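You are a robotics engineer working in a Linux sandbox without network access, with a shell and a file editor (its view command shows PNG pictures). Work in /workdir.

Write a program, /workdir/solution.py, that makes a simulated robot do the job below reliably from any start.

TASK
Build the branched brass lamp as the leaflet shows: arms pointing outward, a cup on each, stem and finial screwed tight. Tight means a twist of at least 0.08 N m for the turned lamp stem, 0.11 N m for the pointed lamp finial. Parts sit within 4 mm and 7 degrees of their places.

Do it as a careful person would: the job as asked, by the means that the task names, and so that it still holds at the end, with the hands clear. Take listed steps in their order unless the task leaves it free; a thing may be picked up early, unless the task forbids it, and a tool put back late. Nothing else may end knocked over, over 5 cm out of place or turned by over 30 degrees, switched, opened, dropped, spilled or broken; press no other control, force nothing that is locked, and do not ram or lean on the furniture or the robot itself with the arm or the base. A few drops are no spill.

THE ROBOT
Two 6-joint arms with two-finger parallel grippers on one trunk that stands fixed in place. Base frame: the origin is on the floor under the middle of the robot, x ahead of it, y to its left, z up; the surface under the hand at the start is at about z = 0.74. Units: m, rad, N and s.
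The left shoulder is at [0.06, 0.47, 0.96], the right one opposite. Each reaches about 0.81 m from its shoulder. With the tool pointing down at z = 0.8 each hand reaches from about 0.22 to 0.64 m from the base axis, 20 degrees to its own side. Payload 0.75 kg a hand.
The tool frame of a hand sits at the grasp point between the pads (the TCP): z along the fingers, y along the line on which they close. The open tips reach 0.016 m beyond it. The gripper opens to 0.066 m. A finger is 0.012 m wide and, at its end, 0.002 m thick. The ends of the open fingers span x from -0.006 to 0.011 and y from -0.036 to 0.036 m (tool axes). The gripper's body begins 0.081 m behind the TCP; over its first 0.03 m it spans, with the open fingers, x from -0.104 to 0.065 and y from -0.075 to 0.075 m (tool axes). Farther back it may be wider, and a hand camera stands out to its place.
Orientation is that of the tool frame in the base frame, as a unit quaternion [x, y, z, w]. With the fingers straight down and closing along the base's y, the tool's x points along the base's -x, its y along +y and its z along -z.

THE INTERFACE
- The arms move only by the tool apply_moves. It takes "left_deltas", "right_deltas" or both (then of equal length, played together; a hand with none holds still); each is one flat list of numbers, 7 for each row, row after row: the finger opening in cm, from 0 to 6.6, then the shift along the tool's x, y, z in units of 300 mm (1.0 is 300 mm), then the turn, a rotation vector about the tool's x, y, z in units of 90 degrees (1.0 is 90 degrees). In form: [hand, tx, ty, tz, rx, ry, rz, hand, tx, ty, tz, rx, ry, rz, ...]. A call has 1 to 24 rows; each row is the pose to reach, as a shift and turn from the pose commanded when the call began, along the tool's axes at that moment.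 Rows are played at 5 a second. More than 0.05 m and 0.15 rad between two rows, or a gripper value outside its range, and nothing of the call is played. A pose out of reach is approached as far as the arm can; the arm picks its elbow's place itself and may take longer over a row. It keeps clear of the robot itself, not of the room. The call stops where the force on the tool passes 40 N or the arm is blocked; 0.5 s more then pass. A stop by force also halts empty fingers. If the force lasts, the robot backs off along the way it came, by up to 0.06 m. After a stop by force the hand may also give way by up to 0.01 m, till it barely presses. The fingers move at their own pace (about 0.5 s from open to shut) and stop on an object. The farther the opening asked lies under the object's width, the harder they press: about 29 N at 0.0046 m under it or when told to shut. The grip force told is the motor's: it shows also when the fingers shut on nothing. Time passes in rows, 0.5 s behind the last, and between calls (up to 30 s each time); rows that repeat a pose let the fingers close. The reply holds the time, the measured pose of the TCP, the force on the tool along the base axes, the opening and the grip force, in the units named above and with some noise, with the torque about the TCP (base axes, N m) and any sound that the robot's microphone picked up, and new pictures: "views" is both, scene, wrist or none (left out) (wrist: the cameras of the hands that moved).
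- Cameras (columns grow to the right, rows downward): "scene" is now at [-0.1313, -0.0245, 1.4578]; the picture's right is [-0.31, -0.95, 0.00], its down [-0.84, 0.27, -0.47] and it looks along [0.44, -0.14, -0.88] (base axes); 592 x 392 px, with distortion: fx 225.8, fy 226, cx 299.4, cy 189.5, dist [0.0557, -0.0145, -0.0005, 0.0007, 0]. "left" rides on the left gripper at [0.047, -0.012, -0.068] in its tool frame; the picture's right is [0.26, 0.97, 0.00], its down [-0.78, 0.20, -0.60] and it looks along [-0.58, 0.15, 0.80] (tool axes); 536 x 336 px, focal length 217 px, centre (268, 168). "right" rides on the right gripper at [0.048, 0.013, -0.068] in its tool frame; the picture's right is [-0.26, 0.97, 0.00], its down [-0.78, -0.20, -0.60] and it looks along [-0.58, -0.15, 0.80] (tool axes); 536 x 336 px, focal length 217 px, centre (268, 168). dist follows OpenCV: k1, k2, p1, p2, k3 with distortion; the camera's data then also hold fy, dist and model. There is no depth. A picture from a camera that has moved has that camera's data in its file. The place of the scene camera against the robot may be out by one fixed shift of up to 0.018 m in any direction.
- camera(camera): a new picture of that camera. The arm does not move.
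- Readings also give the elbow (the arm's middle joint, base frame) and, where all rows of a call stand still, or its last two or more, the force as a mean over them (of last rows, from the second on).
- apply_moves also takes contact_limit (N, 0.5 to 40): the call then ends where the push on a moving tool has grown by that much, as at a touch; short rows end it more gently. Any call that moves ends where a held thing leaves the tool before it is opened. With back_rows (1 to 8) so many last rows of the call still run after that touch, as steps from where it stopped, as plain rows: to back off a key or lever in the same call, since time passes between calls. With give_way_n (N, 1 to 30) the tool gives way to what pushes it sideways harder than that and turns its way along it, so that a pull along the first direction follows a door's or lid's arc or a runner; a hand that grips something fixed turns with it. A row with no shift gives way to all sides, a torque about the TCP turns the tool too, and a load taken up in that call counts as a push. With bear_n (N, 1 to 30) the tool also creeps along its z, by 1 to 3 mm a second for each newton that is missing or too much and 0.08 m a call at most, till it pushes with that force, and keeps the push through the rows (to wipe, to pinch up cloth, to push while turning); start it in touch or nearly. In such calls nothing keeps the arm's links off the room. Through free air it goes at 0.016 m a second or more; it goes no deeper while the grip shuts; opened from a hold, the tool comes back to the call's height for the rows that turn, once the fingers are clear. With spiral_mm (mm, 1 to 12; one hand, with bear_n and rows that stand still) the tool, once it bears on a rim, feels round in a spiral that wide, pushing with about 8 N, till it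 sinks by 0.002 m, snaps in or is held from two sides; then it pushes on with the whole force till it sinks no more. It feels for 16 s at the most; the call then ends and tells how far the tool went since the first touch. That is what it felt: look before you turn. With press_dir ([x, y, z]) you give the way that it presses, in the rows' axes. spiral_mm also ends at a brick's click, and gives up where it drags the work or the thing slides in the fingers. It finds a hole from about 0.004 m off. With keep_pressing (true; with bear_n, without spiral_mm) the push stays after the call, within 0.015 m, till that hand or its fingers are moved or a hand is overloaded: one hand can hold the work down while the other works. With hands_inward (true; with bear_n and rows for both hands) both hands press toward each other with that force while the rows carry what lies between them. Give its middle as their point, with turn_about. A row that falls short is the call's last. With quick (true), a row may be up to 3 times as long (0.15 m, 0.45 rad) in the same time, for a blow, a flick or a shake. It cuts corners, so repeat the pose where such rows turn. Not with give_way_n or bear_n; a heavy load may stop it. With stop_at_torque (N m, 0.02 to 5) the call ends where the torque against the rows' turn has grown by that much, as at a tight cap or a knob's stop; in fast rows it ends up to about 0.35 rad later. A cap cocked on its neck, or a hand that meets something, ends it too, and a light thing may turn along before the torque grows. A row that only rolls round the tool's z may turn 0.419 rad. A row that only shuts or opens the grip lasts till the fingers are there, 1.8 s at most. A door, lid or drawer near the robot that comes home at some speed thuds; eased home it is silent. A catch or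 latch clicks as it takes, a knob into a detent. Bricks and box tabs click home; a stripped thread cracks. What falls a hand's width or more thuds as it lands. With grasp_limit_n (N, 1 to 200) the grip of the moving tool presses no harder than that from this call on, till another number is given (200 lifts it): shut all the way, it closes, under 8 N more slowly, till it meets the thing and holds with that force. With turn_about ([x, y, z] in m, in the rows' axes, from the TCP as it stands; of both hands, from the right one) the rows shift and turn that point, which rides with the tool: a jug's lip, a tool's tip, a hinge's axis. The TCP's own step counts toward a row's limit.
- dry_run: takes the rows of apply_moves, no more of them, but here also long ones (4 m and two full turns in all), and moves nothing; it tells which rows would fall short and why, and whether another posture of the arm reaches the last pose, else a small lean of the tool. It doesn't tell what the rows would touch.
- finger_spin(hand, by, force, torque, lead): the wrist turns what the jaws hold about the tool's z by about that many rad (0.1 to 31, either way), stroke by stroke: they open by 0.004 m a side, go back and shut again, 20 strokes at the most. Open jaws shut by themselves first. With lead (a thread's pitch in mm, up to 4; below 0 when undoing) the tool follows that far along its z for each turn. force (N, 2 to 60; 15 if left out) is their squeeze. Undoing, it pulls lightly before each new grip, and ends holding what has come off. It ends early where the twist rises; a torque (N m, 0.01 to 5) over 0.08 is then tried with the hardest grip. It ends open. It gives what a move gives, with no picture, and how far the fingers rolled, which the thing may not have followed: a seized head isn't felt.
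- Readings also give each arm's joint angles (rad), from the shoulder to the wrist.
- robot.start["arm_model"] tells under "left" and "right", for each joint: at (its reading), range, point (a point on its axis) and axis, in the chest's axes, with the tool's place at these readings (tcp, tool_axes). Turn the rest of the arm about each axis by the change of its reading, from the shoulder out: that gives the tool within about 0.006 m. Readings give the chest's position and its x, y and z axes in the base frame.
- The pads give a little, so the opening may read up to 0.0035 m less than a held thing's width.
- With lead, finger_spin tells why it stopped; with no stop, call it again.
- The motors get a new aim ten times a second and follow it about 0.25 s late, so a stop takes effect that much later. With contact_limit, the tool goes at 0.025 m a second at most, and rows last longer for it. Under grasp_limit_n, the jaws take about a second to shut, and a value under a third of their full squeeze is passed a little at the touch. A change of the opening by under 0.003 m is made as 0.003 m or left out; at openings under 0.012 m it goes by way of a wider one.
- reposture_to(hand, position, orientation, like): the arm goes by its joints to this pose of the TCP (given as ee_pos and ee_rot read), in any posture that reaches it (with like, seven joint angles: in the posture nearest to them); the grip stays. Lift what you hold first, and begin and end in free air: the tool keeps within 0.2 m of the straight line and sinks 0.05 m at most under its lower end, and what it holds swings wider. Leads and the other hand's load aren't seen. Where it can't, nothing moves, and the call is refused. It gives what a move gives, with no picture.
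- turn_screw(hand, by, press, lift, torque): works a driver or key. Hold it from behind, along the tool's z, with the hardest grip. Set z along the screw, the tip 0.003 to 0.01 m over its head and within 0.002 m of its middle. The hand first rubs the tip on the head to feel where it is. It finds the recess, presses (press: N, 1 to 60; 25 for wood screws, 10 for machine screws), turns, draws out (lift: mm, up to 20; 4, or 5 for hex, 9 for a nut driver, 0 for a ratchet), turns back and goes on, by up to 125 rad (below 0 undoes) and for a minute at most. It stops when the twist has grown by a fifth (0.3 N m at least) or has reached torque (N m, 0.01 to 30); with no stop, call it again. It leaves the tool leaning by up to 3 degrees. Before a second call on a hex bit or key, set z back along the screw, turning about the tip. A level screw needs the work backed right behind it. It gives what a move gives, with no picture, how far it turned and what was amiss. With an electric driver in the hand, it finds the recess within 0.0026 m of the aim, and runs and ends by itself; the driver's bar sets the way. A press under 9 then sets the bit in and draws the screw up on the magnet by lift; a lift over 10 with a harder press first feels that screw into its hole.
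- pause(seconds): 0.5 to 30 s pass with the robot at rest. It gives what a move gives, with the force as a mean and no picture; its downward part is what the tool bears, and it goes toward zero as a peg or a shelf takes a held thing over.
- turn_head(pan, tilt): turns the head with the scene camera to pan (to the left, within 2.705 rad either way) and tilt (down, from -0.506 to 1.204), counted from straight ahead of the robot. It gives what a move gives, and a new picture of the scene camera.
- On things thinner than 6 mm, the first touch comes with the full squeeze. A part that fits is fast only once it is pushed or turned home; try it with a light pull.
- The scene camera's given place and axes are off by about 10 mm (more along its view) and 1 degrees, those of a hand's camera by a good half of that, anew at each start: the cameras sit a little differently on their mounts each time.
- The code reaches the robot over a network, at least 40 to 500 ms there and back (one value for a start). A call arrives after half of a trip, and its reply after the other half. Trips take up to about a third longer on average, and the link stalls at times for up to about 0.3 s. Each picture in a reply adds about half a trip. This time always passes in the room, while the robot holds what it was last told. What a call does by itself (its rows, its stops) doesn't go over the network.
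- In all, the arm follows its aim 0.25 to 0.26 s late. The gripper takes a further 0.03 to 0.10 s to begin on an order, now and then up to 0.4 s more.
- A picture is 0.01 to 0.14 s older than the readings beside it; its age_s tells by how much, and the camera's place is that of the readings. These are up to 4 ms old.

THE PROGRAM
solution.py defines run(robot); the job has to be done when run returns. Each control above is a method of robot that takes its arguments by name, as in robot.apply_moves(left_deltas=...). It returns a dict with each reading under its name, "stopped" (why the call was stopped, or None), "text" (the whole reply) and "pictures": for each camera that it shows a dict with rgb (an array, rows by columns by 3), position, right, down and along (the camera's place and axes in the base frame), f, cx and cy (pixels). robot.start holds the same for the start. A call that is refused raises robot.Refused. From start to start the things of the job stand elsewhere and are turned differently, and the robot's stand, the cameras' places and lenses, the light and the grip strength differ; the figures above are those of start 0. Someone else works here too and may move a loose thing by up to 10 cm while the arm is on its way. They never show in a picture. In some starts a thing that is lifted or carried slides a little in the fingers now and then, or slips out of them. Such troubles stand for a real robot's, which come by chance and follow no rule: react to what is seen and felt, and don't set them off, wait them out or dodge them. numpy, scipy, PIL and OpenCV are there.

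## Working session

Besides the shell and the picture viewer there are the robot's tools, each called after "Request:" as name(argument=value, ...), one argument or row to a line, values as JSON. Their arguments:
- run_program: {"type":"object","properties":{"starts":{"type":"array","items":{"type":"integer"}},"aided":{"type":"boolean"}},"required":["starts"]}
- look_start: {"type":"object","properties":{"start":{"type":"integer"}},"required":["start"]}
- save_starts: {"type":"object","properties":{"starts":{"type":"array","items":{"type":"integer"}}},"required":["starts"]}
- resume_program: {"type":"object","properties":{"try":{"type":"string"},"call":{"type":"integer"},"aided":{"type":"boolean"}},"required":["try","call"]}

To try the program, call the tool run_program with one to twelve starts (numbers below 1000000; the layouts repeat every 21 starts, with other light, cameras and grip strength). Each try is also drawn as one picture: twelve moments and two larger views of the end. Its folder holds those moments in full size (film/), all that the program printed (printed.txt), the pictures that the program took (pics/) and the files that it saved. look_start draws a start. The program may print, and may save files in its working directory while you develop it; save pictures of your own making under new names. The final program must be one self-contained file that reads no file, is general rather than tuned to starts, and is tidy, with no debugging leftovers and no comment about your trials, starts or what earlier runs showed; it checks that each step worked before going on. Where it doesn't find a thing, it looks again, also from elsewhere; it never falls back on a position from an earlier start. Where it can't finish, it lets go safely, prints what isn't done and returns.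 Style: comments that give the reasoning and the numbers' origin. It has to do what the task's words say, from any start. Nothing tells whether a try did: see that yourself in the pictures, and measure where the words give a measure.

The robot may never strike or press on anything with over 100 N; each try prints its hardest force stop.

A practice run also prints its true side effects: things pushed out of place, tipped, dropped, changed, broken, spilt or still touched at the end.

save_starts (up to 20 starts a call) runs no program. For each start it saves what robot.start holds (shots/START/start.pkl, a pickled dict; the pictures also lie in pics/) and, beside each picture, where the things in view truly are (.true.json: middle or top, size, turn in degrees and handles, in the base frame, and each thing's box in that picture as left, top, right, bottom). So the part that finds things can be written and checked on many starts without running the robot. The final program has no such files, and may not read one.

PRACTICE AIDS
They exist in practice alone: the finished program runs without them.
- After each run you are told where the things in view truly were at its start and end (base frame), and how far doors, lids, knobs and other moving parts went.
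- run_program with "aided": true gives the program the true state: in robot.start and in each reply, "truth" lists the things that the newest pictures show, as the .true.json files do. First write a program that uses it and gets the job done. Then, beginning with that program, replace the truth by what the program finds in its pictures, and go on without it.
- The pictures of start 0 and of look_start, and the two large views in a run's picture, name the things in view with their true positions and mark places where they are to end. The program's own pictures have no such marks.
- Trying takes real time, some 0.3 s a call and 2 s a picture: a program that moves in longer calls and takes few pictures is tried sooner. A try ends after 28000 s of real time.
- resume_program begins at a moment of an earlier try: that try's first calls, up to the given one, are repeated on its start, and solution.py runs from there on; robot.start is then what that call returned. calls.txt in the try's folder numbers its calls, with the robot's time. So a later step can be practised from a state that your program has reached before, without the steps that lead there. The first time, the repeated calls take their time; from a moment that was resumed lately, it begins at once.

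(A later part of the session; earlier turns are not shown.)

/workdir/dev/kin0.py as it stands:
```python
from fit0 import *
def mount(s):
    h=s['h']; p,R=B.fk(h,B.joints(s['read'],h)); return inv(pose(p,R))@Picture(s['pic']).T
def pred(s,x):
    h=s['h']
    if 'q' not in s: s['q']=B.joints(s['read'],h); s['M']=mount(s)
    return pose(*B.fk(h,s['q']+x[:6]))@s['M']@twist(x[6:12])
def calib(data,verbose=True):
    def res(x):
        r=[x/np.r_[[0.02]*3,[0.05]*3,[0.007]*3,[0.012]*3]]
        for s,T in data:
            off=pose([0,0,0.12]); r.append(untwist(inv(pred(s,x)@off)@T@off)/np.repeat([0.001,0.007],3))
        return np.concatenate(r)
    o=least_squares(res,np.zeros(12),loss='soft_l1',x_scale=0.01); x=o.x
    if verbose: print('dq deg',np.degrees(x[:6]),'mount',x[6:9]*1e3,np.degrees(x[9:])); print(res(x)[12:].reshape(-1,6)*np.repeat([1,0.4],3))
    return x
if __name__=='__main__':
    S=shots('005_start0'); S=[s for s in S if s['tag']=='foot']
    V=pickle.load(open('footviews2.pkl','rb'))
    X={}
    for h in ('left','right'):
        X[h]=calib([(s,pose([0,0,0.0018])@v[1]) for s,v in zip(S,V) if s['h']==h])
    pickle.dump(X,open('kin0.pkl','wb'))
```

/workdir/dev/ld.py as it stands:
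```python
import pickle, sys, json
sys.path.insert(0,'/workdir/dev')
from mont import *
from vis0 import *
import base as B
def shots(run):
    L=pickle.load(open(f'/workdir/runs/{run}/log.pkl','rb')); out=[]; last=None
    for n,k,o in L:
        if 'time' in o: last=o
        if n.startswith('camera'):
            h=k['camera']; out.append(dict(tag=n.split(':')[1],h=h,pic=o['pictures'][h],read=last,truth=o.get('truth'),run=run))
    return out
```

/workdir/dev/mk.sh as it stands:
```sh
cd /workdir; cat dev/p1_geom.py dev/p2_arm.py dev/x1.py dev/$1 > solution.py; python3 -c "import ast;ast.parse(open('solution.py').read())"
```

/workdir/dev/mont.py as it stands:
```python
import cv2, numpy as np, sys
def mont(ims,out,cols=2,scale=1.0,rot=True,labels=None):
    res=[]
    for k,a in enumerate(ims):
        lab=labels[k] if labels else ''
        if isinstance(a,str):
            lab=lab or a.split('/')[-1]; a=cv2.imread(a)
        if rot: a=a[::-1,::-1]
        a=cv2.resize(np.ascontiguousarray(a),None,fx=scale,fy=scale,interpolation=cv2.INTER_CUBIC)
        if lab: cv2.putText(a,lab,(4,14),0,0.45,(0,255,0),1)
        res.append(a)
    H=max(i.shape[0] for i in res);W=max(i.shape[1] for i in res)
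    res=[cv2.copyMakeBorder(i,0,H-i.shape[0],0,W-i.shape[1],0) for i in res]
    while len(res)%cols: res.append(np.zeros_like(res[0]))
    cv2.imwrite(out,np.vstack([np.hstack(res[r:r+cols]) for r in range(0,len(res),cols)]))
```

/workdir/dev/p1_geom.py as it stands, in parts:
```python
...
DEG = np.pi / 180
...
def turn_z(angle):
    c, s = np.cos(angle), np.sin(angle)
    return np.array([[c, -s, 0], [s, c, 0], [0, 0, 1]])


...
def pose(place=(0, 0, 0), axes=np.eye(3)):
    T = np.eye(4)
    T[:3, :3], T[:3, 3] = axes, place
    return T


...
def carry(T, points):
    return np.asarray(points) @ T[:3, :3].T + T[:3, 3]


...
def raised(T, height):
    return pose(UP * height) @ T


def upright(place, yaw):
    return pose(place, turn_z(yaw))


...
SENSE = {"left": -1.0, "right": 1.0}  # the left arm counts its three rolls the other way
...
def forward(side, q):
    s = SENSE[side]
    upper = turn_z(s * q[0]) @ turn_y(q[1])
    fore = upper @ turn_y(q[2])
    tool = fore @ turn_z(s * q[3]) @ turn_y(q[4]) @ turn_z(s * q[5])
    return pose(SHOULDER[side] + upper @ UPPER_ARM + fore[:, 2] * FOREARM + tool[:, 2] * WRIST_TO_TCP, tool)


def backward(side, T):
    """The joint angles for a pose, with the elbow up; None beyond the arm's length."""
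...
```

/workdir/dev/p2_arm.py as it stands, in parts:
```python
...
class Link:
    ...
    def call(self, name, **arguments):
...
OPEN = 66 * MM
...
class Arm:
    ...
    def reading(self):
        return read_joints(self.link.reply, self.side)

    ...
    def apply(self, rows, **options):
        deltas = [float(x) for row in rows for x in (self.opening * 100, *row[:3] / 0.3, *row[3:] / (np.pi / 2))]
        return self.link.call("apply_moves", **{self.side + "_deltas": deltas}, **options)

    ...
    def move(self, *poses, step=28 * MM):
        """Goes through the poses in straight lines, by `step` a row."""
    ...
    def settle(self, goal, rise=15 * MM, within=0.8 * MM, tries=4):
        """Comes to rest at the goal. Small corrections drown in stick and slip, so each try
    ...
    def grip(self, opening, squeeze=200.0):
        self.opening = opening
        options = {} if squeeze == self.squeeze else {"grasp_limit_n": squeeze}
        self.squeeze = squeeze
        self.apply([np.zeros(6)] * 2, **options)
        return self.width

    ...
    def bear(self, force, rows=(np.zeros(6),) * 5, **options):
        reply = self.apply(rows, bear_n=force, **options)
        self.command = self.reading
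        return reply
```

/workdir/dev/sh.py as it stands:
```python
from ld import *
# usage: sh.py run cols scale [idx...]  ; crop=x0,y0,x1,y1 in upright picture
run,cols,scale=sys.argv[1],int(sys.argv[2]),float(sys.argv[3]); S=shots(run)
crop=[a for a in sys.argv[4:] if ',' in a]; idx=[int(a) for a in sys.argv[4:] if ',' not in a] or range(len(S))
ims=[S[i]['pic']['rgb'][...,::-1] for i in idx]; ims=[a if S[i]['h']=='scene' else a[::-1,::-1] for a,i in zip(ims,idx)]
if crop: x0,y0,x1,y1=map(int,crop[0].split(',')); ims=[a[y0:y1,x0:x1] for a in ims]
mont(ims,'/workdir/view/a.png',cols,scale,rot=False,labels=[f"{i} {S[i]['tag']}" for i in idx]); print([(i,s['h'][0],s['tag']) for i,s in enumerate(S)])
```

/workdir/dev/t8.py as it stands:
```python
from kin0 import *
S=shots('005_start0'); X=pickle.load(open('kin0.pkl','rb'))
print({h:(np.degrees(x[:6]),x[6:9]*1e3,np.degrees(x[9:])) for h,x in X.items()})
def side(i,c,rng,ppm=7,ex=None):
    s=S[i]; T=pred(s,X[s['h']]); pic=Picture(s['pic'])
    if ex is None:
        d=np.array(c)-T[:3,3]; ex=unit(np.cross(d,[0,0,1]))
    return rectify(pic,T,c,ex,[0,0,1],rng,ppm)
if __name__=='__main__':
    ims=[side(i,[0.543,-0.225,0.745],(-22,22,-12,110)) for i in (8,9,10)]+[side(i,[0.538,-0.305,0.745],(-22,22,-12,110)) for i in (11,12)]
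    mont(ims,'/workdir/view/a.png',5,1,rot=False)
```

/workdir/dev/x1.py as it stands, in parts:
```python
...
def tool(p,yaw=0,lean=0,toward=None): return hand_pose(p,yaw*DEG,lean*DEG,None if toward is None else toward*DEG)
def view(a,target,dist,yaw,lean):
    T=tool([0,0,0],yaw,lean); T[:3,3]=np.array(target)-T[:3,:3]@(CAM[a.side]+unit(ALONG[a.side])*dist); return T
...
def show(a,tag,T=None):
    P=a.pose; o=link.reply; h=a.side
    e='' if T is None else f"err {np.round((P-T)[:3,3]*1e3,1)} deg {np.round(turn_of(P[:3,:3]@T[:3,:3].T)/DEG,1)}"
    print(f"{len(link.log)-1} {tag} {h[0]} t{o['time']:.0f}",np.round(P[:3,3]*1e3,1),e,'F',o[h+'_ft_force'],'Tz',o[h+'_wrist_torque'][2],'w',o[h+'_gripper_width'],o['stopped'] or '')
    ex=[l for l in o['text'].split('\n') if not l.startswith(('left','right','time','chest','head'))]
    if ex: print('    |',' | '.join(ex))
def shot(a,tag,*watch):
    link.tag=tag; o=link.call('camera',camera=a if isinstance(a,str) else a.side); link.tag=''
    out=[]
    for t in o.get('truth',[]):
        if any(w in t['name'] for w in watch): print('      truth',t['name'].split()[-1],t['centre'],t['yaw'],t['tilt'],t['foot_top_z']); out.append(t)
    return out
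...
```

Request:
resume_program(
  try="008_start0",
  call=39,
  aided=true,
)

```text
start 0: the program ran to its end; ended at 125 s after 21 calls; force stops 0; side effects: none; picture: runs/010_start0/film.png
truly, at the start (base frame, m): brass lamp foot middle [0.445, -0.034, 0.783], turned -77.0 degrees; curved lamp arm middle [0.526, 0.252, 0.773], turned 3.0 degrees; small lamp cup middle [0.426, 0.254, 0.76], turned -87.0 degrees; curved lamp arm middle [0.529, 0.197, 0.773], turned 3.0 degrees; small lamp cup middle [0.429, 0.192, 0.76], turned -87.0 degrees; curved lamp arm middle [0.531, 0.142, 0.773], turned 3.0 degrees; small lamp cup middle [0.432, 0.131, 0.76], turned -87.0 degrees; five-spout lamp dish middle [0.441, -0.259, 0.756], turned -94.0 degrees; turned lamp stem middle [0.543, -0.225, 0.795], turned -94.0 degrees; pointed lamp finial middle [0.538, -0.305, 0.772], turned -94.0 degrees; lamp arm tray middle [0.489, 0.195, 0.753], turned -87.0 degrees; lamp stem tray middle [0.483, -0.262, 0.748], turned -94.0 degrees
truly, at the end (base frame, m): brass lamp foot middle [0.357, -0.002, 0.783], turned -85.0 degrees; curved lamp arm middle [0.526, 0.252, 0.773], turned 3.0 degrees; small lamp cup middle [0.426, 0.254, 0.76], turned -87.0 degrees; curved lamp arm middle [0.529, 0.197, 0.773], turned 3.0 degrees; small lamp cup middle [0.429, 0.192, 0.76], turned -87.0 degrees; curved lamp arm middle [0.531, 0.142, 0.773], turned 3.0 degrees; small lamp cup middle [0.432, 0.131, 0.76], turned -87.0 degrees; five-spout lamp dish middle [0.433, -0.264, 0.756], turned -93.0 degrees; turned lamp stem middle [0.357, -0.002, 0.869], turned -177.0 degrees; pointed lamp finial middle [0.531, -0.309, 0.772], turned -93.0 degrees; lamp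 arm tray middle [0.489, 0.195, 0.753], turned -87.0 degrees; lamp stem tray middle [0.475, -0.266, 0.748], turned -93.0 degrees; branched lamp leaflet middle [0.733, -0.008, 0.873], turned -88.0 degrees
2 open r t84 [327.7  -5.8 858.6]  F [3.8, 1.4, 2.5] Tz 0.02 w 0.0403 
8 settled r t102 [333.5  -6.4 860.8] err [-1.5  1.6  0.8] deg [-0.   0.3 -0.1] F [0.5, 0.5, 1.7] Tz -0.02 w 0.04 
      truth foot [0.342, -0.008, 0.783] -79.0 0 [0.74, 0.827]
      truth stem [0.342, -0.008, 0.87] -65.0 0 [0.82, 0.92]
10 shut r t104 [339.4 -11.5 857.7]  F [2.0, 1.7, 9.4] Tz -0.05 w 0.024 
11 turn 2.782 lag 17.6 r t108 [348.4 -14.1 857.4]  F [5.3, 1.2, -0.4] Tz 0.06 w 0.024 
      truth foot [0.346, -0.018, 0.784] -88.0 0 [0.74, 0.827]
      truth stem [0.346, -0.018, 0.87] 137.0 0 [0.819, 0.92]
13 turn 2.806 lag 11.7 r t112 [348.1 -19.6 857.2]  F [0.4, -4.7, 12.9] Tz 0.04 w 0.024 
      truth foot [0.349, -0.017, 0.785] -86.0 1 [0.74, 0.83]
      truth stem [0.349, -0.015, 0.87] -25.0 1 [0.819, 0.92]
16 back r t118 [334.8 -10.5 855. ]  F [-4.2, -6.5, 2.0] Tz -0.12 w 0.0365 
17 shut r t120 [332.6  -9.6 854.2]  F [0.3, 1.1, 2.5] Tz -0.08 w 0.0 stopped in row 2 (right hand): the held thing left the tool; the commanded pose is now the measured one
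    | stopped in row 2 (right hand): the held thing left the tool; the commanded pose is now the measured one
18 turn 1.304 lag 0.0 r t122 [318.6  -1.  854.7]  F [0.5, 0.8, -0.3] Tz -0.03 w 0.0 stopped in row 8 (right hand): the torque grew by the amount asked; the commanded pose is now the measured one
    | stopped in row 8 (right hand): the torque grew by the amount asked; the commanded pose is now the measured one
      truth foot [0.357, -0.002, 0.783] -85.0 0 [0.74, 0.827]
      truth stem [0.357, -0.002, 0.869] -177.0 0 [0.819, 0.919]
      truth foot [0.357, -0.002, 0.783] -85.0 0 [0.74, 0.827]
      truth stem [0.357, -0.002, 0.869] -177.0 0 [0.819, 0.919]
```

```bash
cd /workdir/dev; cat >> x1.py <<'E'
def roll(a,by,rate,pitch=0,**k):
    n=int(abs(by)/rate)+1
    rows=[np.r_[0,0,pitch*by/n*(j+1)/2/np.pi,0,0,by/n*(j+1)] for j in range(n)]
    out=a.apply(rows,**k)
    if out['stopped']: a.command=a.reading
    else:
        q=a.command.copy(); q[5]+=by*SENSE[a.side]; q2=backward(a.side,forward(a.side,q)@pose(rows[-1][:3])); q2[5]=q[5]; a.command=q2
    return out
def wound(a,T,to):
    return T@pose(axes=turn_z(to-SENSE[a.side]*backward(a.side,T)[5]+SENSE[a.side]*a.offset[5]))
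E
cat > e7.py <<'E'
def main(robot):
    T=wound(R,tool([0.335,-0.007,0.827+0.039+0.006],60),-2.85)
    R.move(raised(T,0.03)); R.settle(T); show(R,'over',T); shot(R,'own','foot','turned')
    R.move(raised(T,-0.017),step=0.002); show(R,'down',T); shot(R,'own','foot','turned')
    for stroke in range(4):
        for part in range(2):
            q0=R.reading[5]
            o=roll(R,2.85,0.2,0.0015,stop_at_torque=0.15); show(R,'turn %.3f lag %.1f'%(R.reading[5]-q0,(R.command-R.reading)[5]*1e3)); t=shot(R,'own','foot','turned')
            if o['stopped']: break
        R.grip(OPEN)
        if o['stopped']: break
        roll(R,-5.7,0.4); show(R,'back'); t=shot(R,'own','turned')[0]
        T=wound(R,tool(np.array(t['centre'])+[0,0,-0.01]),-2.85); R.settle(T,rise=0.012); show(R,'settled',T)
        R.grip(0); show(R,'shut')
    shot(R,'own','foot','turned')
E
sh mk.sh e7.py
```

```text
(no output)
```

Request:
resume_program(
  try="006_start0",
  call=30,
  aided=true,
)

```text
start 0: the program ran to its end; ended at 146 s after 46 calls; force stops 0; side effects: none; picture: runs/011_start0/film.png
truly, at the start (base frame, m): brass lamp foot middle [0.445, -0.034, 0.783], turned -77.0 degrees; curved lamp arm middle [0.526, 0.252, 0.773], turned 3.0 degrees; small lamp cup middle [0.426, 0.254, 0.76], turned -87.0 degrees; curved lamp arm middle [0.529, 0.197, 0.773], turned 3.0 degrees; small lamp cup middle [0.429, 0.192, 0.76], turned -87.0 degrees; curved lamp arm middle [0.531, 0.142, 0.773], turned 3.0 degrees; small lamp cup middle [0.432, 0.131, 0.76], turned -87.0 degrees; five-spout lamp dish middle [0.441, -0.259, 0.756], turned -94.0 degrees; turned lamp stem middle [0.543, -0.225, 0.795], turned -94.0 degrees; pointed lamp finial middle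 [0.538, -0.305, 0.772], turned -94.0 degrees; lamp arm tray middle [0.489, 0.195, 0.753], turned -87.0 degrees; lamp stem tray middle [0.483, -0.262, 0.748], turned -94.0 degrees
truly, at the end (base frame, m): brass lamp foot middle [0.335, -0.007, 0.783], turned -84.0 degrees; curved lamp arm middle [0.526, 0.252, 0.773], turned 3.0 degrees; small lamp cup middle [0.426, 0.254, 0.76], turned -87.0 degrees; curved lamp arm middle [0.529, 0.197, 0.773], turned 3.0 degrees; small lamp cup middle [0.429, 0.192, 0.76], turned -87.0 degrees; curved lamp arm middle [0.531, 0.142, 0.773], turned 3.0 degrees; small lamp cup middle [0.432, 0.131, 0.76], turned -87.0 degrees; five-spout lamp dish middle [0.433, -0.264, 0.756], turned -93.0 degrees; turned lamp stem middle [0.335, -0.007, 0.866], turned 98.0 degrees; pointed lamp finial middle [0.531, -0.309, 0.772], turned -93.0 degrees; lamp arm tray middle [0.489, 0.195, 0.753], turned -87.0 degrees; lamp stem tray middle [0.475, -0.266, 0.748], turned -93.0 degrees; branched lamp leaflet middle [0.733, -0.008, 0.873], turned -88.0 degrees
 truth foot [0.335, -0.007, 0.783] -84.0 0 [0.74, 0.827]
      truth stem [0.335, -0.007, 0.869] 130.0 0 [0.819, 0.919]
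15 back r t80 [335.7  -7.1 853.1]  F [1.7, 3.7, 2.0] Tz 0.01 w 0.0659 
      truth stem [0.335, -0.007, 0.869] 130.0 0 [0.819, 0.919]
18 settled r t86 [334.6  -6.7 857.1] err [-0.4  0.3 -1.9] deg [ 0.1  0.1 -0.3] F [0.1, -0.9, 2.2] Tz -0.03 w 0.0659 
19 shut r t88 [335.4  -7.5 855.3]  F [2.9, 4.0, 8.0] Tz -0.05 w 0.0243 
20 turn 2.838 lag 8.6 r t92 [335.2  -7.5 854.8]  F [1.3, 2.9, 3.5] Tz 0.06 w 0.0243 
      truth foot [0.335, -0.007, 0.783] -84.0 0 [0.74, 0.827]
      truth stem [0.335, -0.007, 0.868] -33.0 0 [0.818, 0.918]
22 turn 2.852 lag 6.8 r t96 [335.   -7.4 854.1]  F [-1.6, -0.3, 0.9] Tz 0.03 w 0.0243 
      truth foot [0.335, -0.007, 0.783] -84.0 0 [0.74, 0.827]
      truth stem [0.335, -0.007, 0.868] 164.0 0 [0.818, 0.918]
25 back r t102 [336.5  -8.  854. ]  F [2.1, 3.6, 1.1] Tz -0.02 w 0.0659 
      truth stem [0.335, -0.007, 0.868] 164.0 0 [0.818, 0.918]
29 settled r t111 [335.3  -7.7 858.4] err [ 0.3 -0.7  0.4] deg [ 0.2 -0.2  0.1] F [0.9, 1.9, 2.6] Tz 0.0 w 0.0659 
30 shut r t112 [335.2  -7.4 858.4]  F [-0.9, -0.8, 2.8] Tz 0.03 w 0.024 
31 turn 2.843 lag 3.9 r t116 [335.1  -7.6 857.8]  F [-0.6, 0.8, 2.2] Tz 0.05 w 0.024 
      truth foot [0.335, -0.007, 0.783] -84.0 0 [0.74, 0.827]
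      truth stem [0.335, -0.007, 0.867] 0.0 0 [0.817, 0.917]
33 turn 2.848 lag 5.5 r t121 [335.1  -7.2 857. ]  F [0.1, 1.3, 4.5] Tz 0.05 w 0.024 
      truth foot [0.335, -0.007, 0.783] -84.0 0 [0.74, 0.827]
      truth stem [0.335, -0.007, 0.866] -163.0 0 [0.816, 0.916]
36 back r t127 [335.1  -9.1 852.3]  F [0.1, -0.1, 0.5] Tz -0.03 w 0.0659 
      truth stem [0.335, -0.007, 0.866] -163.0 0 [0.816, 0.916]
41 settled r t138 [334.1  -7.4 855.5] err [-0.9 -0.4 -0.5] deg [-0.  -0.   0.3] F [0.1, 1.7, 3.0] Tz -0.02 w 0.0659 
42 shut r t140 [334.7  -7.7 854.6]  F [0.1, 2.5, 1.9] Tz -0.03 w 0.0243 
43 turn 1.803 lag 0.0 r t143 [335.   -6.8 854.2]  F [1.7, 3.0, 3.7] Tz -0.18 w 0.024 stopped in row 11 (right hand): the torque grew by the amount asked; the commanded pose is now the measured one
    | stopped in row 11 (right hand): the torque grew by the amount asked; the commanded pose is now the measured one
      truth foot [0.335, -0.007, 0.783] -84.0 0 [0.74, 0.827]
      truth stem [0.335, -0.007, 0.866] 98.0 0 [0.816, 0.916]
      truth foot [0.335, -0.007, 0.783] -84.0 0 [0.74, 0.827]
      truth stem [0.335, -0.007, 0.866] 98.0 0 [0.816, 0.916]
```

```bash
cd /workdir; head -n 22 runs/011_start0/printed.txt
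```

```text
6 over r t62 [334.4  -6.9 871.1] err [-0.6  0.1 -0.9] deg [0.  0.2 0. ] F [-1.2, -1.2, 0.2] Tz -0.09 w 0.024 
      truth foot [0.335, -0.007, 0.783] -84.0 0 [0.74, 0.827]
      truth stem [0.334, -0.007, 0.878] 96.0 1 [0.827, 0.928]
8 down r t66 [335.4  -7.  863.6] err [ 0.4  0.  -8.4] deg [ 0.  -0.   0.1] F [-3.0, -4.5, 14.6] Tz 0.01 w 0.024 
      truth foot [0.335, -0.007, 0.783] -84.0 0 [0.74, 0.827]
      truth stem [0.335, -0.007, 0.87] 96.0 0 [0.82, 0.92]
10 turn 2.843 lag 8.9 r t70 [334.8  -7.7 862.1]  F [-8.8, -13.8, 12.0] Tz 0.03 w 0.024 
      truth foot [0.335, -0.007, 0.783] -84.0 0 [0.74, 0.827]
      truth stem [0.335, -0.007, 0.869] -67.0 0 [0.819, 0.919]
12 turn 2.847 lag 11.4 r t74 [335.4  -6.8 861.6]  F [-1.6, -1.6, 10.1] Tz 0.01 w 0.024 
      truth foot [0.335, -0.007, 0.783] -84.0 0 [0.74, 0.827]
      truth stem [0.335, -0.007, 0.869] 130.0 0 [0.819, 0.919]
15 back r t80 [335.7  -7.1 853.1]  F [1.7, 3.7, 2.0] Tz 0.01 w 0.0659 
      truth stem [0.335, -0.007, 0.869] 130.0 0 [0.819, 0.919]
18 settled r t86 [334.6  -6.7 857.1] err [-0.4  0.3 -1.9] deg [ 0.1  0.1 -0.3] F [0.1, -0.9, 2.2] Tz -0.03 w 0.0659 
19 shut r t88 [335.4  -7.5 855.3]  F [2.9, 4.0, 8.0] Tz -0.05 w 0.0243 
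20 turn 2.838 lag 8.6 r t92 [335.2  -7.5 854.8]  F [1.3, 2.9, 3.5] Tz 0.06 w 0.0243 
      truth foot [0.335, -0.007, 0.783] -84.0 0 [0.74, 0.827]
      truth stem [0.335, -0.007, 0.868] -33.0 0 [0.818, 0.918]
22 turn 2.852 lag 6.8 r t96 [335.   -7.4 854.1]  F [-1.6, -0.3, 0.9] Tz 0.03 w 0.0243 
      truth foot [0.335, -0.007, 0.783] -84.0 0 [0.74, 0.827]
      truth stem [0.335, -0.007, 0.868] 164.0 0 [0.818, 0.918]
```

```bash
cd /workdir/dev; cat > e8.py <<'E'
def main(robot):
    R.grip(0); 
    for d in [-0.03]*3+[-0.05]*4+[0.05]*4+[0.04]*16:
        roll(R,d,0.03); o=link.call('pause',seconds=0.6)
        link.tag='own'; t={x['name'].split()[-1]:x['yaw'] for x in link.call('camera',camera='right')['truth']}
        print('%.2f q %.3f lag %.1f Tz %.2f'%(d,R.reading[5],(R.command-R.reading)[5]*1e3,o['right_wrist_torque'][2]),t['foot'],t['stem'],[l for l in (link.log[-3][2]['text']+'\n'+o['text']).split('\n') if not l.startswith(('left','right','time','chest','head'))])
    R.grip(OPEN)
E
sh mk.sh e8.py; tail -4 ../runs/011_start0/calls.txt
```

```text
73 142.9 s apply_moves
74 143.4 s camera
75 145.1 s apply_moves
76 145.5 s camera
```

Request:
resume_program(
  try="011_start0",
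  call=76,
  aided=true,
)

```text
start 0: the program ran to its end; ended at 240 s after 83 calls; force stops 0; side effects: none; picture: runs/012_start0/film.png
truly, at the start (base frame, m): brass lamp foot middle [0.445, -0.034, 0.783], turned -77.0 degrees; curved lamp arm middle [0.526, 0.252, 0.773], turned 3.0 degrees; small lamp cup middle [0.426, 0.254, 0.76], turned -87.0 degrees; curved lamp arm middle [0.529, 0.197, 0.773], turned 3.0 degrees; small lamp cup middle [0.429, 0.192, 0.76], turned -87.0 degrees; curved lamp arm middle [0.531, 0.142, 0.773], turned 3.0 degrees; small lamp cup middle [0.432, 0.131, 0.76], turned -87.0 degrees; five-spout lamp dish middle [0.441, -0.259, 0.756], turned -94.0 degrees; turned lamp stem middle [0.543, -0.225, 0.795], turned -94.0 degrees; pointed lamp finial middle [0.538, -0.305, 0.772], turned -94.0 degrees; lamp arm tray middle [0.489, 0.195, 0.753], turned -87.0 degrees; lamp stem tray middle [0.483, -0.262, 0.748], turned -94.0 degrees
truly, at the end (base frame, m): brass lamp foot middle [0.337, -0.013, 0.783], turned -97.0 degrees; curved lamp arm middle [0.526, 0.252, 0.773], turned 3.0 degrees; small lamp cup middle [0.426, 0.254, 0.76], turned -87.0 degrees; curved lamp arm middle [0.529, 0.197, 0.773], turned 3.0 degrees; small lamp cup middle [0.429, 0.192, 0.76], turned -87.0 degrees; curved lamp arm middle [0.531, 0.142, 0.773], turned 3.0 degrees; small lamp cup middle [0.432, 0.131, 0.76], turned -87.0 degrees; five-spout lamp dish middle [0.433, -0.264, 0.756], turned -93.0 degrees; turned lamp stem middle [0.337, -0.013, 0.866], turned 86.0 degrees; pointed lamp finial middle [0.531, -0.309, 0.772], turned -93.0 degrees; lamp arm tray middle [0.489, 0.195, 0.753], turned -87.0 degrees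; lamp stem tray middle [0.475, -0.266, 0.748], turned -93.0 degrees; branched lamp leaflet middle [0.733, -0.008, 0.873], turned -88.0 degrees
-0.03 q -0.984 lag -23.4 Tz -0.19 -90.0 94.0 []
-0.03 q -1.014 lag -23.6 Tz -0.20 -90.0 96.0 []
-0.03 q -1.042 lag -25.7 Tz -0.20 -90.0 98.0 []
-0.05 q -1.098 lag -19.7 Tz -0.20 -90.0 101.0 []
-0.05 q -1.150 lag -17.5 Tz -0.15 -90.0 104.0 []
-0.05 q -1.197 lag -20.5 Tz -0.15 -90.0 107.0 []
-0.05 q -1.251 lag -16.2 Tz -0.12 -90.0 110.0 []
0.05 q -1.225 lag 7.7 Tz 0.10 -90.0 108.0 []
0.05 q -1.181 lag 14.1 Tz 0.10 -90.0 106.0 []
0.05 q -1.136 lag 18.4 Tz 0.12 -90.0 103.0 []
0.05 q -1.088 lag 21.1 Tz 0.13 -90.0 101.0 []
0.04 q -1.047 lag 19.3 Tz 0.16 -90.0 98.0 []
0.04 q -1.005 lag 17.7 Tz 0.16 -90.0 96.0 []
0.04 q -0.970 lag 23.1 Tz 0.17 -90.0 94.0 []
0.04 q -0.928 lag 21.0 Tz 0.14 -90.0 92.0 []
0.04 q -0.896 lag 29.0 Tz 0.21 -90.0 92.0 []
0.04 q -0.864 lag 36.4 Tz 0.29 -90.0 92.0 []
0.04 q -0.826 lag 38.6 Tz 0.32 -90.0 92.0 []
0.04 q -0.796 lag 48.5 Tz 0.43 -90.0 92.0 []
0.04 q -0.763 lag 56.1 Tz 0.49 -90.0 92.0 []
0.04 q -0.705 lag 37.6 Tz 0.33 -93.0 89.0 []
0.04 q -0.664 lag 37.1 Tz 0.33 -95.0 88.0 []
0.04 q -0.630 lag 42.6 Tz 0.35 -95.0 88.0 []
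0.04 q -0.590 lag 42.6 Tz 0.37 -95.0 87.0 []
0.04 q -0.552 lag 44.3 Tz 0.35 -97.0 86.0 []
0.04 q -0.504 lag 36.8 Tz 0.29 -97.0 86.0 []
0.04 q -0.464 lag 36.7 Tz 0.26 -97.0 86.0 []
```

```bash
cd /workdir; cat runs/012_start0/printed.txt
```

```text
-0.03 q -0.984 lag -23.4 Tz -0.19 -90.0 94.0 []
-0.03 q -1.014 lag -23.6 Tz -0.20 -90.0 96.0 []
-0.03 q -1.042 lag -25.7 Tz -0.20 -90.0 98.0 []
-0.05 q -1.098 lag -19.7 Tz -0.20 -90.0 101.0 []
-0.05 q -1.150 lag -17.5 Tz -0.15 -90.0 104.0 []
-0.05 q -1.197 lag -20.5 Tz -0.15 -90.0 107.0 []
-0.05 q -1.251 lag -16.2 Tz -0.12 -90.0 110.0 []
0.05 q -1.225 lag 7.7 Tz 0.10 -90.0 108.0 []
0.05 q -1.181 lag 14.1 Tz 0.10 -90.0 106.0 []
0.05 q -1.136 lag 18.4 Tz 0.12 -90.0 103.0 []
0.05 q -1.088 lag 21.1 Tz 0.13 -90.0 101.0 []
0.04 q -1.047 lag 19.3 Tz 0.16 -90.0 98.0 []
0.04 q -1.005 lag 17.7 Tz 0.16 -90.0 96.0 []
0.04 q -0.970 lag 23.1 Tz 0.17 -90.0 94.0 []
0.04 q -0.928 lag 21.0 Tz 0.14 -90.0 92.0 []
0.04 q -0.896 lag 29.0 Tz 0.21 -90.0 92.0 []
0.04 q -0.864 lag 36.4 Tz 0.29 -90.0 92.0 []
0.04 q -0.826 lag 38.6 Tz 0.32 -90.0 92.0 []
0.04 q -0.796 lag 48.5 Tz 0.43 -90.0 92.0 []
0.04 q -0.763 lag 56.1 Tz 0.49 -90.0 92.0 []
0.04 q -0.705 lag 37.6 Tz 0.33 -93.0 89.0 []
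0.04 q -0.664 lag 37.1 Tz 0.33 -95.0 88.0 []
0.04 q -0.630 lag 42.6 Tz 0.35 -95.0 88.0 []
0.04 q -0.590 lag 42.6 Tz 0.37 -95.0 87.0 []
0.04 q -0.552 lag 44.3 Tz 0.35 -97.0 86.0 []
0.04 q -0.504 lag 36.8 Tz 0.29 -97.0 86.0 []
0.04 q -0.464 lag 36.7 Tz 0.26 -97.0 86.0 []
```

```bash
cd /workdir/dev; cat > t11.py <<'E'
from t8 import *
e=lambda a:[np.cos(np.radians(a)),np.sin(np.radians(a)),0]
ims=[side(25,[0.526,0.252,0.745],(-50,50,-5,60),8,e(3)),side(26,[0.525,0.254,0.745],(-50,50,-5,60),8,e(5))]
mont(ims,'/workdir/view/a.png',2,1,rot=False)
E
python3 t11.py
```

```text
{'left': (array([-2.4289, -0.3318,  0.5746,  5.9653,  0.4693,  1.2498]), array([-5.0032, -4.3073, -7.3881]), array([-0.2015,  0.4241,  0.2435])), 'right': (array([ 0.3418,  0.0053,  0.4477, -0.3377, -1.1006,  3.0234]), array([-1.4578,  2.8788, 14.0538]), array([0.456 , 0.1506, 0.3093]))}
```

View /workdir/view/a.png

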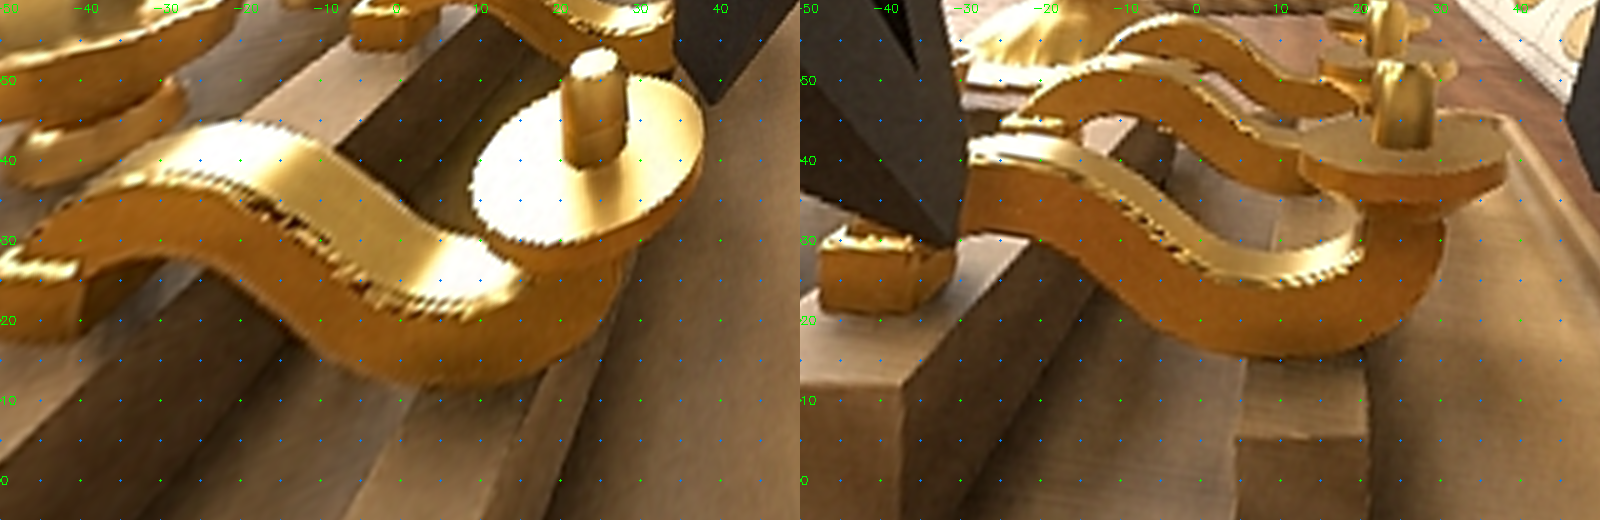

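```bash
cd /workdir/dev; cat > e9.py <<'E'
def main(robot):
    R.move(raised(R.pose,0.12)); R.move(tool([0.33,-0.25,0.98],45))
    A=upright([0.529,0.197,0.745],3*DEG)@pose([-0.040,0,0])     # tenon axis on the tray floor
    H=tool([0.025,0,0.038],180)
    print(backward('left',A@H),backward('left',upright([0.335,-0.007,0.794],126*DEG)@pose([0.0219,0,0])@H))
    L.move(raised(A@H,0.06)); L.grip(0.032); shot(L,'over','curved'); L.settle(A@H,rise=0.02); show(L,'at',A@H); shot(L,'at')
    L.grip(0); show(L,'shut'); shot(L,'shut','curved')
    L.move(raised(A@H,0.035),step=0.004); show(L,'lift',raised(A@H,0.035)); shot(L,'lifted','curved','arm tray')
    L.move(raised(A@H,0.2))
    for yaw in (135,):
        P=tool([0.36,0.06,0.99],yaw+25); L.move(P); show(L,'shown'); shot(L,'own')
        c=carry(L.pose,[0.005,0,0.012])
        for y,le,dist in ((70,62,0.135),(45,55,0.135)):
            R.move(view(R,c,dist,y,le)); show(R,'observe'); shot(R,'side','curved')
    R.move(tool([0.33,-0.25,0.98],45))
    S=upright([0.335,-0.007,0.794],126*DEG)@pose([0.0219,0,0])@H
    L.move(raised(S,0.15)); L.move(raised(S,0.05)); L.settle(raised(S,0.024)); show(L,'over',raised(S,0.024)); shot(L,'own','curved','foot')
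E
sh mk.sh e9.py
```

```text
(no output)
```

Request:
resume_program(
  try="011_start0",
  call=76,
  aided=true,
)

```text
start 0: the program ran to its end; ended at 188 s after 19 calls; force stops 0; side effects: lamp arm is still touched; picture: runs/013_start0/film.png
truly, at the start (base frame, m): brass lamp foot middle [0.445, -0.034, 0.783], turned -77.0 degrees; curved lamp arm middle [0.526, 0.252, 0.773], turned 3.0 degrees; small lamp cup middle [0.426, 0.254, 0.76], turned -87.0 degrees; curved lamp arm middle [0.529, 0.197, 0.773], turned 3.0 degrees; small lamp cup middle [0.429, 0.192, 0.76], turned -87.0 degrees; curved lamp arm middle [0.531, 0.142, 0.773], turned 3.0 degrees; small lamp cup middle [0.432, 0.131, 0.76], turned -87.0 degrees; five-spout lamp dish middle [0.441, -0.259, 0.756], turned -94.0 degrees; turned lamp stem middle [0.543, -0.225, 0.795], turned -94.0 degrees; pointed lamp finial middle [0.538, -0.305, 0.772], turned -94.0 degrees; lamp arm tray middle [0.489, 0.195, 0.753], turned -87.0 degrees; lamp stem tray middle [0.483, -0.262, 0.748], turned -94.0 degrees
truly, at the end (base frame, m): brass lamp foot middle [0.338, -0.012, 0.783], turned -90.0 degrees; curved lamp arm middle [0.526, 0.252, 0.773], turned 3.0 degrees; small lamp cup middle [0.426, 0.254, 0.76], turned -87.0 degrees; curved lamp arm middle [0.371, 0.056, 0.981], turned -20.0 degrees; small lamp cup middle [0.429, 0.192, 0.76], turned -87.0 degrees; curved lamp arm middle [0.531, 0.142, 0.773], turned 3.0 degrees; small lamp cup middle [0.432, 0.131, 0.76], turned -87.0 degrees; five-spout lamp dish middle [0.433, -0.264, 0.756], turned -93.0 degrees; turned lamp stem middle [0.338, -0.012, 0.866], turned 94.0 degrees; pointed lamp finial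 middle [0.531, -0.309, 0.772], turned -93.0 degrees; lamp arm tray middle [0.489, 0.195, 0.753], turned -87.0 degrees; lamp stem tray middle [0.475, -0.266, 0.748], turned -93.0 degrees; branched lamp leaflet middle [0.733, -0.008, 0.873], turned -88.0 degrees
[ 0.5426  0.8339  1.203  -0.      1.1047 -2.5466] [ 1.0576  0.6666  1.3422 -0.      1.1328  0.1151]
      truth arm [0.526, 0.252, 0.773] 3.0 0 [0.748, 0.797]
      truth arm [0.529, 0.197, 0.773] 3.0 0 [0.748, 0.797]
      truth arm [0.531, 0.142, 0.773] 3.0 0 [0.748, 0.797]
8 at l t166 [514.2 196.4 782. ] err [ 0.2  0.2 -1. ] deg [ 0.2 -0.2 -0.3] F [0.3, -0.4, 1.7] Tz 0.07 w 0.032 
10 shut l t168 [513.9 197.  780.3]  F [-7.4, 4.7, 2.8] Tz 0.01 w 0.0096 
      truth arm [0.526, 0.252, 0.773] 3.0 0 [0.748, 0.797]
      truth arm [0.529, 0.197, 0.773] 2.0 0 [0.748, 0.797]
      truth arm [0.531, 0.142, 0.773] 3.0 0 [0.748, 0.797]
12 lift l t172 [513.3 196.7 814.8] err [-0.7  0.5 -3.2] deg [ 0.3  0.1 -0. ] F [0.3, -0.6, -5.4] Tz -0.06 w 0.0096 
      truth arm [0.526, 0.252, 0.773] 3.0 0 [0.748, 0.797]
      truth arm [0.528, 0.197, 0.807] 3.0 1 [0.782, 0.832]
      truth arm [0.531, 0.142, 0.773] 3.0 0 [0.748, 0.797]
      truth tray [0.489, 0.195, 0.753] -87.0 0 [0.74, 0.767]
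15 shown l t177 [359.3  58.7 988.5]  F [-5.1, 7.6, -3.4] Tz 0.03 w 0.0096 
18 observe r t187 [341.4  11.4 963.5]  F [-2.7, -5.0, 1.4] Tz 0.22 w 0.0659 
      truth arm [0.526, 0.252, 0.773] 3.0 0 [0.748, 0.797]
      truth arm [0.371, 0.056, 0.981] -20.0 0 [0.957, 1.006]
      truth arm [0.531, 0.142, 0.773] 3.0 0 [0.748, 0.797]
TROUBLE the right hand can't reach [0.336 0.016 0.967]
```

```bash
cd /workdir; head -n 20 runs/013_start0/printed.txt; cd dev; python3 sh.py 013_start0 3 0.95
```

```text
[ 0.5426  0.8339  1.203  -0.      1.1047 -2.5466] [ 1.0576  0.6666  1.3422 -0.      1.1328  0.1151]
      truth arm [0.526, 0.252, 0.773] 3.0 0 [0.748, 0.797]
      truth arm [0.529, 0.197, 0.773] 3.0 0 [0.748, 0.797]
      truth arm [0.531, 0.142, 0.773] 3.0 0 [0.748, 0.797]
8 at l t166 [514.2 196.4 782. ] err [ 0.2  0.2 -1. ] deg [ 0.2 -0.2 -0.3] F [0.3, -0.4, 1.7] Tz 0.07 w 0.032 
10 shut l t168 [513.9 197.  780.3]  F [-7.4, 4.7, 2.8] Tz 0.01 w 0.0096 
      truth arm [0.526, 0.252, 0.773] 3.0 0 [0.748, 0.797]
      truth arm [0.529, 0.197, 0.773] 2.0 0 [0.748, 0.797]
      truth arm [0.531, 0.142, 0.773] 3.0 0 [0.748, 0.797]
12 lift l t172 [513.3 196.7 814.8] err [-0.7  0.5 -3.2] deg [ 0.3  0.1 -0. ] F [0.3, -0.6, -5.4] Tz -0.06 w 0.0096 
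      truth arm [0.526, 0.252, 0.773] 3.0 0 [0.748, 0.797]
      truth arm [0.528, 0.197, 0.807] 3.0 1 [0.782, 0.832]
      truth arm [0.531, 0.142, 0.773] 3.0 0 [0.748, 0.797]
      truth tray [0.489, 0.195, 0.753] -87.0 0 [0.74, 0.767]
15 shown l t177 [359.3  58.7 988.5]  F [-5.1, 7.6, -3.4] Tz 0.03 w 0.0096 
18 observe r t187 [341.4  11.4 963.5]  F [-2.7, -5.0, 1.4] Tz 0.22 w 0.0659 
      truth arm [0.526, 0.252, 0.773] 3.0 0 [0.748, 0.797]
      truth arm [0.371, 0.056, 0.981] -20.0 0 [0.957, 1.006]
      truth arm [0.531, 0.142, 0.773] 3.0 0 [0.748, 0.797]
TROUBLE the right hand can't reach [0.336 0.016 0.967]
[(0, 'l', 'over'), (1, 'l', 'at'), (2, 'l', 'shut'), (3, 'l', 'lifted'), (4, 'l', 'own'), (5, 'r', 'side')]
```

View /workdir/view/a.png

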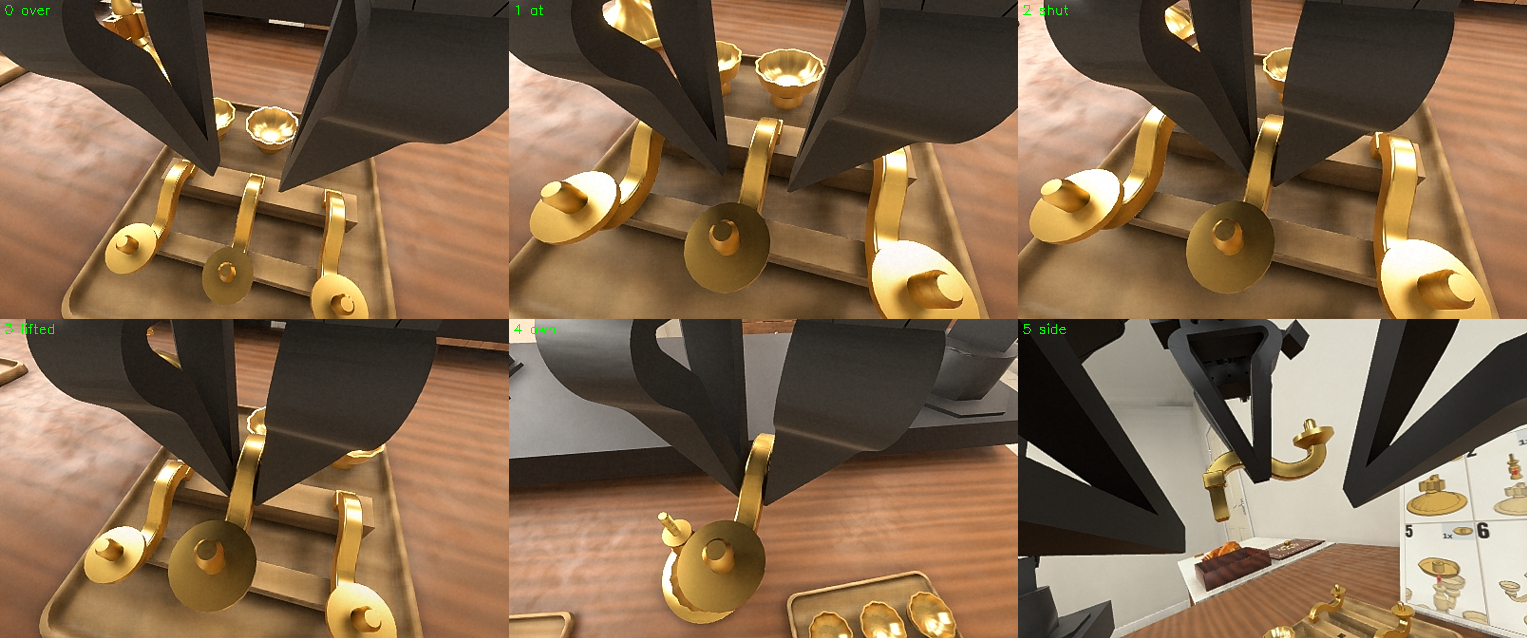

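```bash
cd /workdir/dev; cat > e9.py <<'E'
def main(robot):
    R.move(tool([0.33,-0.25,0.98],45))
    H=tool([0.025,0,0.038],180)
    f=shot(L,'own','foot')[0]
    S=upright([*f['centre'][:2],0.794],(f['yaw']+90+120)*DEG)@pose([0.0219,0,0])@H
    L.move(raised(S,0.15)); L.move(raised(S,0.05)); L.settle(raised(S,0.024)); show(L,'over',raised(S,0.024)); shot(L,'own','foot','curved')
    for dz in (0.012,0.0,-0.01):
        L.move(raised(S,dz),step=0.002); show(L,'down',S); shot(L,'own','foot','curved')
    L.bear(15); show(L,'bear',S); shot(L,'own','foot','curved')
    L.grip(0.04); L.move(raised(S,0.05)); shot(L,'own','foot','curved')
E
sed -i "s/if any(w in t\['name'\] for w in watch):/if any(w in t['name'] for w in watch) and t['centre'][0]<globals().get('XMAX',9):/" x1.py; echo "XMAX=0.42" >> e9.py
sh mk.sh e9.py; tail -1 ../runs/013_start0/calls.txt
```

```text
95 187.3 s camera
```

Request:
resume_program(
  try="013_start0",
  call=95,
  aided=true,
)

```text
start 0: the program ran to its end; ended at 226 s after 20 calls; force stops 0; side effects: none; picture: runs/014_start0/film.png
truly, at the start (base frame, m): brass lamp foot middle [0.445, -0.034, 0.783], turned -77.0 degrees; curved lamp arm middle [0.526, 0.252, 0.773], turned 3.0 degrees; small lamp cup middle [0.426, 0.254, 0.76], turned -87.0 degrees; curved lamp arm middle [0.529, 0.197, 0.773], turned 3.0 degrees; small lamp cup middle [0.429, 0.192, 0.76], turned -87.0 degrees; curved lamp arm middle [0.531, 0.142, 0.773], turned 3.0 degrees; small lamp cup middle [0.432, 0.131, 0.76], turned -87.0 degrees; five-spout lamp dish middle [0.441, -0.259, 0.756], turned -94.0 degrees; turned lamp stem middle [0.543, -0.225, 0.795], turned -94.0 degrees; pointed lamp finial middle [0.538,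 -0.305, 0.772], turned -94.0 degrees; lamp arm tray middle [0.489, 0.195, 0.753], turned -87.0 degrees; lamp stem tray middle [0.483, -0.262, 0.748], turned -94.0 degrees
truly, at the end (base frame, m): brass lamp foot middle [0.338, -0.012, 0.783], turned -90.0 degrees; curved lamp arm middle [0.526, 0.252, 0.773], turned 3.0 degrees; small lamp cup middle [0.426, 0.254, 0.76], turned -87.0 degrees; curved lamp arm middle [0.308, 0.04, 0.831], turned 120.0 degrees; small lamp cup middle [0.429, 0.192, 0.76], turned -87.0 degrees; curved lamp arm middle [0.531, 0.142, 0.773], turned 3.0 degrees; small lamp cup middle [0.432, 0.131, 0.76], turned -87.0 degrees; five-spout lamp dish middle [0.433, -0.264, 0.756], turned -93.0 degrees; turned lamp stem middle [0.338, -0.012, 0.866], turned 94.0 degrees; pointed lamp finial middle [0.531, -0.309, 0.772], turned -93.0 degrees; lamp arm tray middle [0.489, 0.195, 0.753], turned -87.0 degrees; lamp stem tray middle [0.475, -0.266, 0.748], turned -93.0 degrees; branched lamp leaflet middle [0.733, -0.008, 0.873], turned -88.0 degrees
      truth foot [0.338, -0.012, 0.783] -90.0 0 [0.74, 0.827]
8 over l t211 [315.   28.6 856.4] err [ 0.4 -0.   0.4] deg [-0.2 -0.1  0.1] F [0.8, -1.4, 1.1] Tz 0.06 w 0.0096 
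      truth foot [0.338, -0.012, 0.783] -90.0 0 [0.74, 0.827]
      truth arm [0.31, 0.04, 0.848] 119.0 4 [0.821, 0.876]
10 down l t213 [314.3  28.6 843.4] err [-0.3  0.  11.4] deg [ 0.   0.2 -0.4] F [0.5, 0.8, 0.8] Tz 0.02 w 0.0096 
      truth foot [0.338, -0.012, 0.783] -90.0 0 [0.74, 0.827]
      truth arm [0.309, 0.04, 0.835] 119.0 4 [0.808, 0.863]
12 down l t216 [314.2  28.5 838.9] err [-0.3 -0.1  6.9] deg [-0.2  0.1  0.3] F [-3.6, 6.4, 13.0] Tz 0.1 w 0.0096 
      truth foot [0.338, -0.012, 0.783] -90.0 0 [0.74, 0.827]
      truth arm [0.308, 0.04, 0.831] 120.0 5 [0.803, 0.859]
14 down l t219 [315.8  25.  827.4] err [ 1.3 -3.7 -4.6] deg [-1.  -0.7  0.1] F [-1.4, 0.8, 13.0] Tz 0.17 w 0.0064 
      truth foot [0.338, -0.012, 0.783] -90.0 0 [0.74, 0.827]
      truth arm [0.308, 0.04, 0.831] 120.0 5 [0.803, 0.859]
16 bear l t222 [316.   24.6 826.1] err [ 1.4 -4.  -5.9] deg [-1.  -0.8  0.3] F [-1.9, 1.9, 15.8] Tz 0.26 w 0.0061 
      truth foot [0.338, -0.012, 0.783] -90.0 0 [0.74, 0.827]
      truth arm [0.308, 0.04, 0.83] 120.0 5 [0.803, 0.858]
      truth foot [0.338, -0.012, 0.783] -90.0 0 [0.74, 0.827]
      truth arm [0.308, 0.04, 0.831] 120.0 4 [0.803, 0.858]
```

```bash
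cd /workdir/dev; python3 sh.py 014_start0 4 1.25 0 1 2 3 4 5 6 100,20,420,336; python3 - <<'E'
from ld import *
L=pickle.load(open('/workdir/runs/014_start0/log.pkl','rb'))
for i,(n,k,o) in enumerate(L):
    if 'time' in o: print(i,o['time'],o['left_ee_pos'],o['left_ft_force'],o['left_gripper_width'],o['left_grasp_force'])
    else: print('   ',[(t['centre'],t['yaw'],t['tilt'],t['foot_top_z']) for t in o['truth'] if 'curved' in t['name'] and t['centre'][0]<0.42])
E
```

```text
[(0, 'l', 'own'), (1, 'l', 'own'), (2, 'l', 'own'), (3, 'l', 'own'), (4, 'l', 'own'), (5, 'l', 'own'), (6, 'l', 'own')]
0 187.3 [0.3609, 0.0548, 0.99] [-3.1, 5.1, -2.3] 0.0096 29.0
1 193.2 [0.3609, 0.0548, 0.99] [-2.3, 5.3, -2.3] 0.0096 28.4
2 196.4 [0.3609, 0.0548, 0.99] [-3.7, 5.1, -1.9] 0.0096 29.0
    [([0.371, 0.056, 0.981], -20.0, 0, [0.957, 1.006])]
4 202.6 [0.3194, 0.0274, 0.9831] [1.5, -5.2, -0.1] 0.0096 28.9
5 203.8 [0.3182, 0.0266, 0.9831] [2.2, -4.0, -1.0] 0.0096 28.4
6 205.5 [0.3166, 0.0218, 0.8796] [0.4, -2.0, 2.4] 0.0096 28.6
7 207.9 [0.3139, 0.0239, 0.8555] [-1.2, 0.2, 0.9] 0.0096 28.9
8 210.6 [0.3152, 0.023, 0.8571] [0.8, -1.4, 1.1] 0.0096 28.7
    [([0.31, 0.04, 0.848], 119.0, 4, [0.821, 0.876])]
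10 213.4 [0.3143, 0.0232, 0.844] [0.5, 0.8, 0.8] 0.0096 29.0
    [([0.309, 0.04, 0.835], 119.0, 4, [0.808, 0.863])]
12 216.3 [0.3141, 0.0229, 0.8396] [-3.6, 6.4, 13.0] 0.0096 29.0
    [([0.308, 0.04, 0.831], 120.0, 5, [0.803, 0.859])]
14 219.4 [0.3154, 0.019, 0.828] [-1.4, 0.8, 13.0] 0.0064 29.0
    [([0.308, 0.04, 0.831], 120.0, 5, [0.803, 0.859])]
16 221.9 [0.3154, 0.0187, 0.8269] [-1.9, 1.9, 15.8] 0.0061 29.7
    [([0.308, 0.04, 0.83], 120.0, 5, [0.803, 0.858])]
18 223.9 [0.3148, 0.0219, 0.8155] [-0.1, -0.8, 3.0] 0.0403 0.0
19 225.4 [0.3135, 0.0299, 0.8616] [0.3, -0.7, -3.6] 0.0403 0.1
    [([0.308, 0.04, 0.831], 120.0, 4, [0.803, 0.858])]
```

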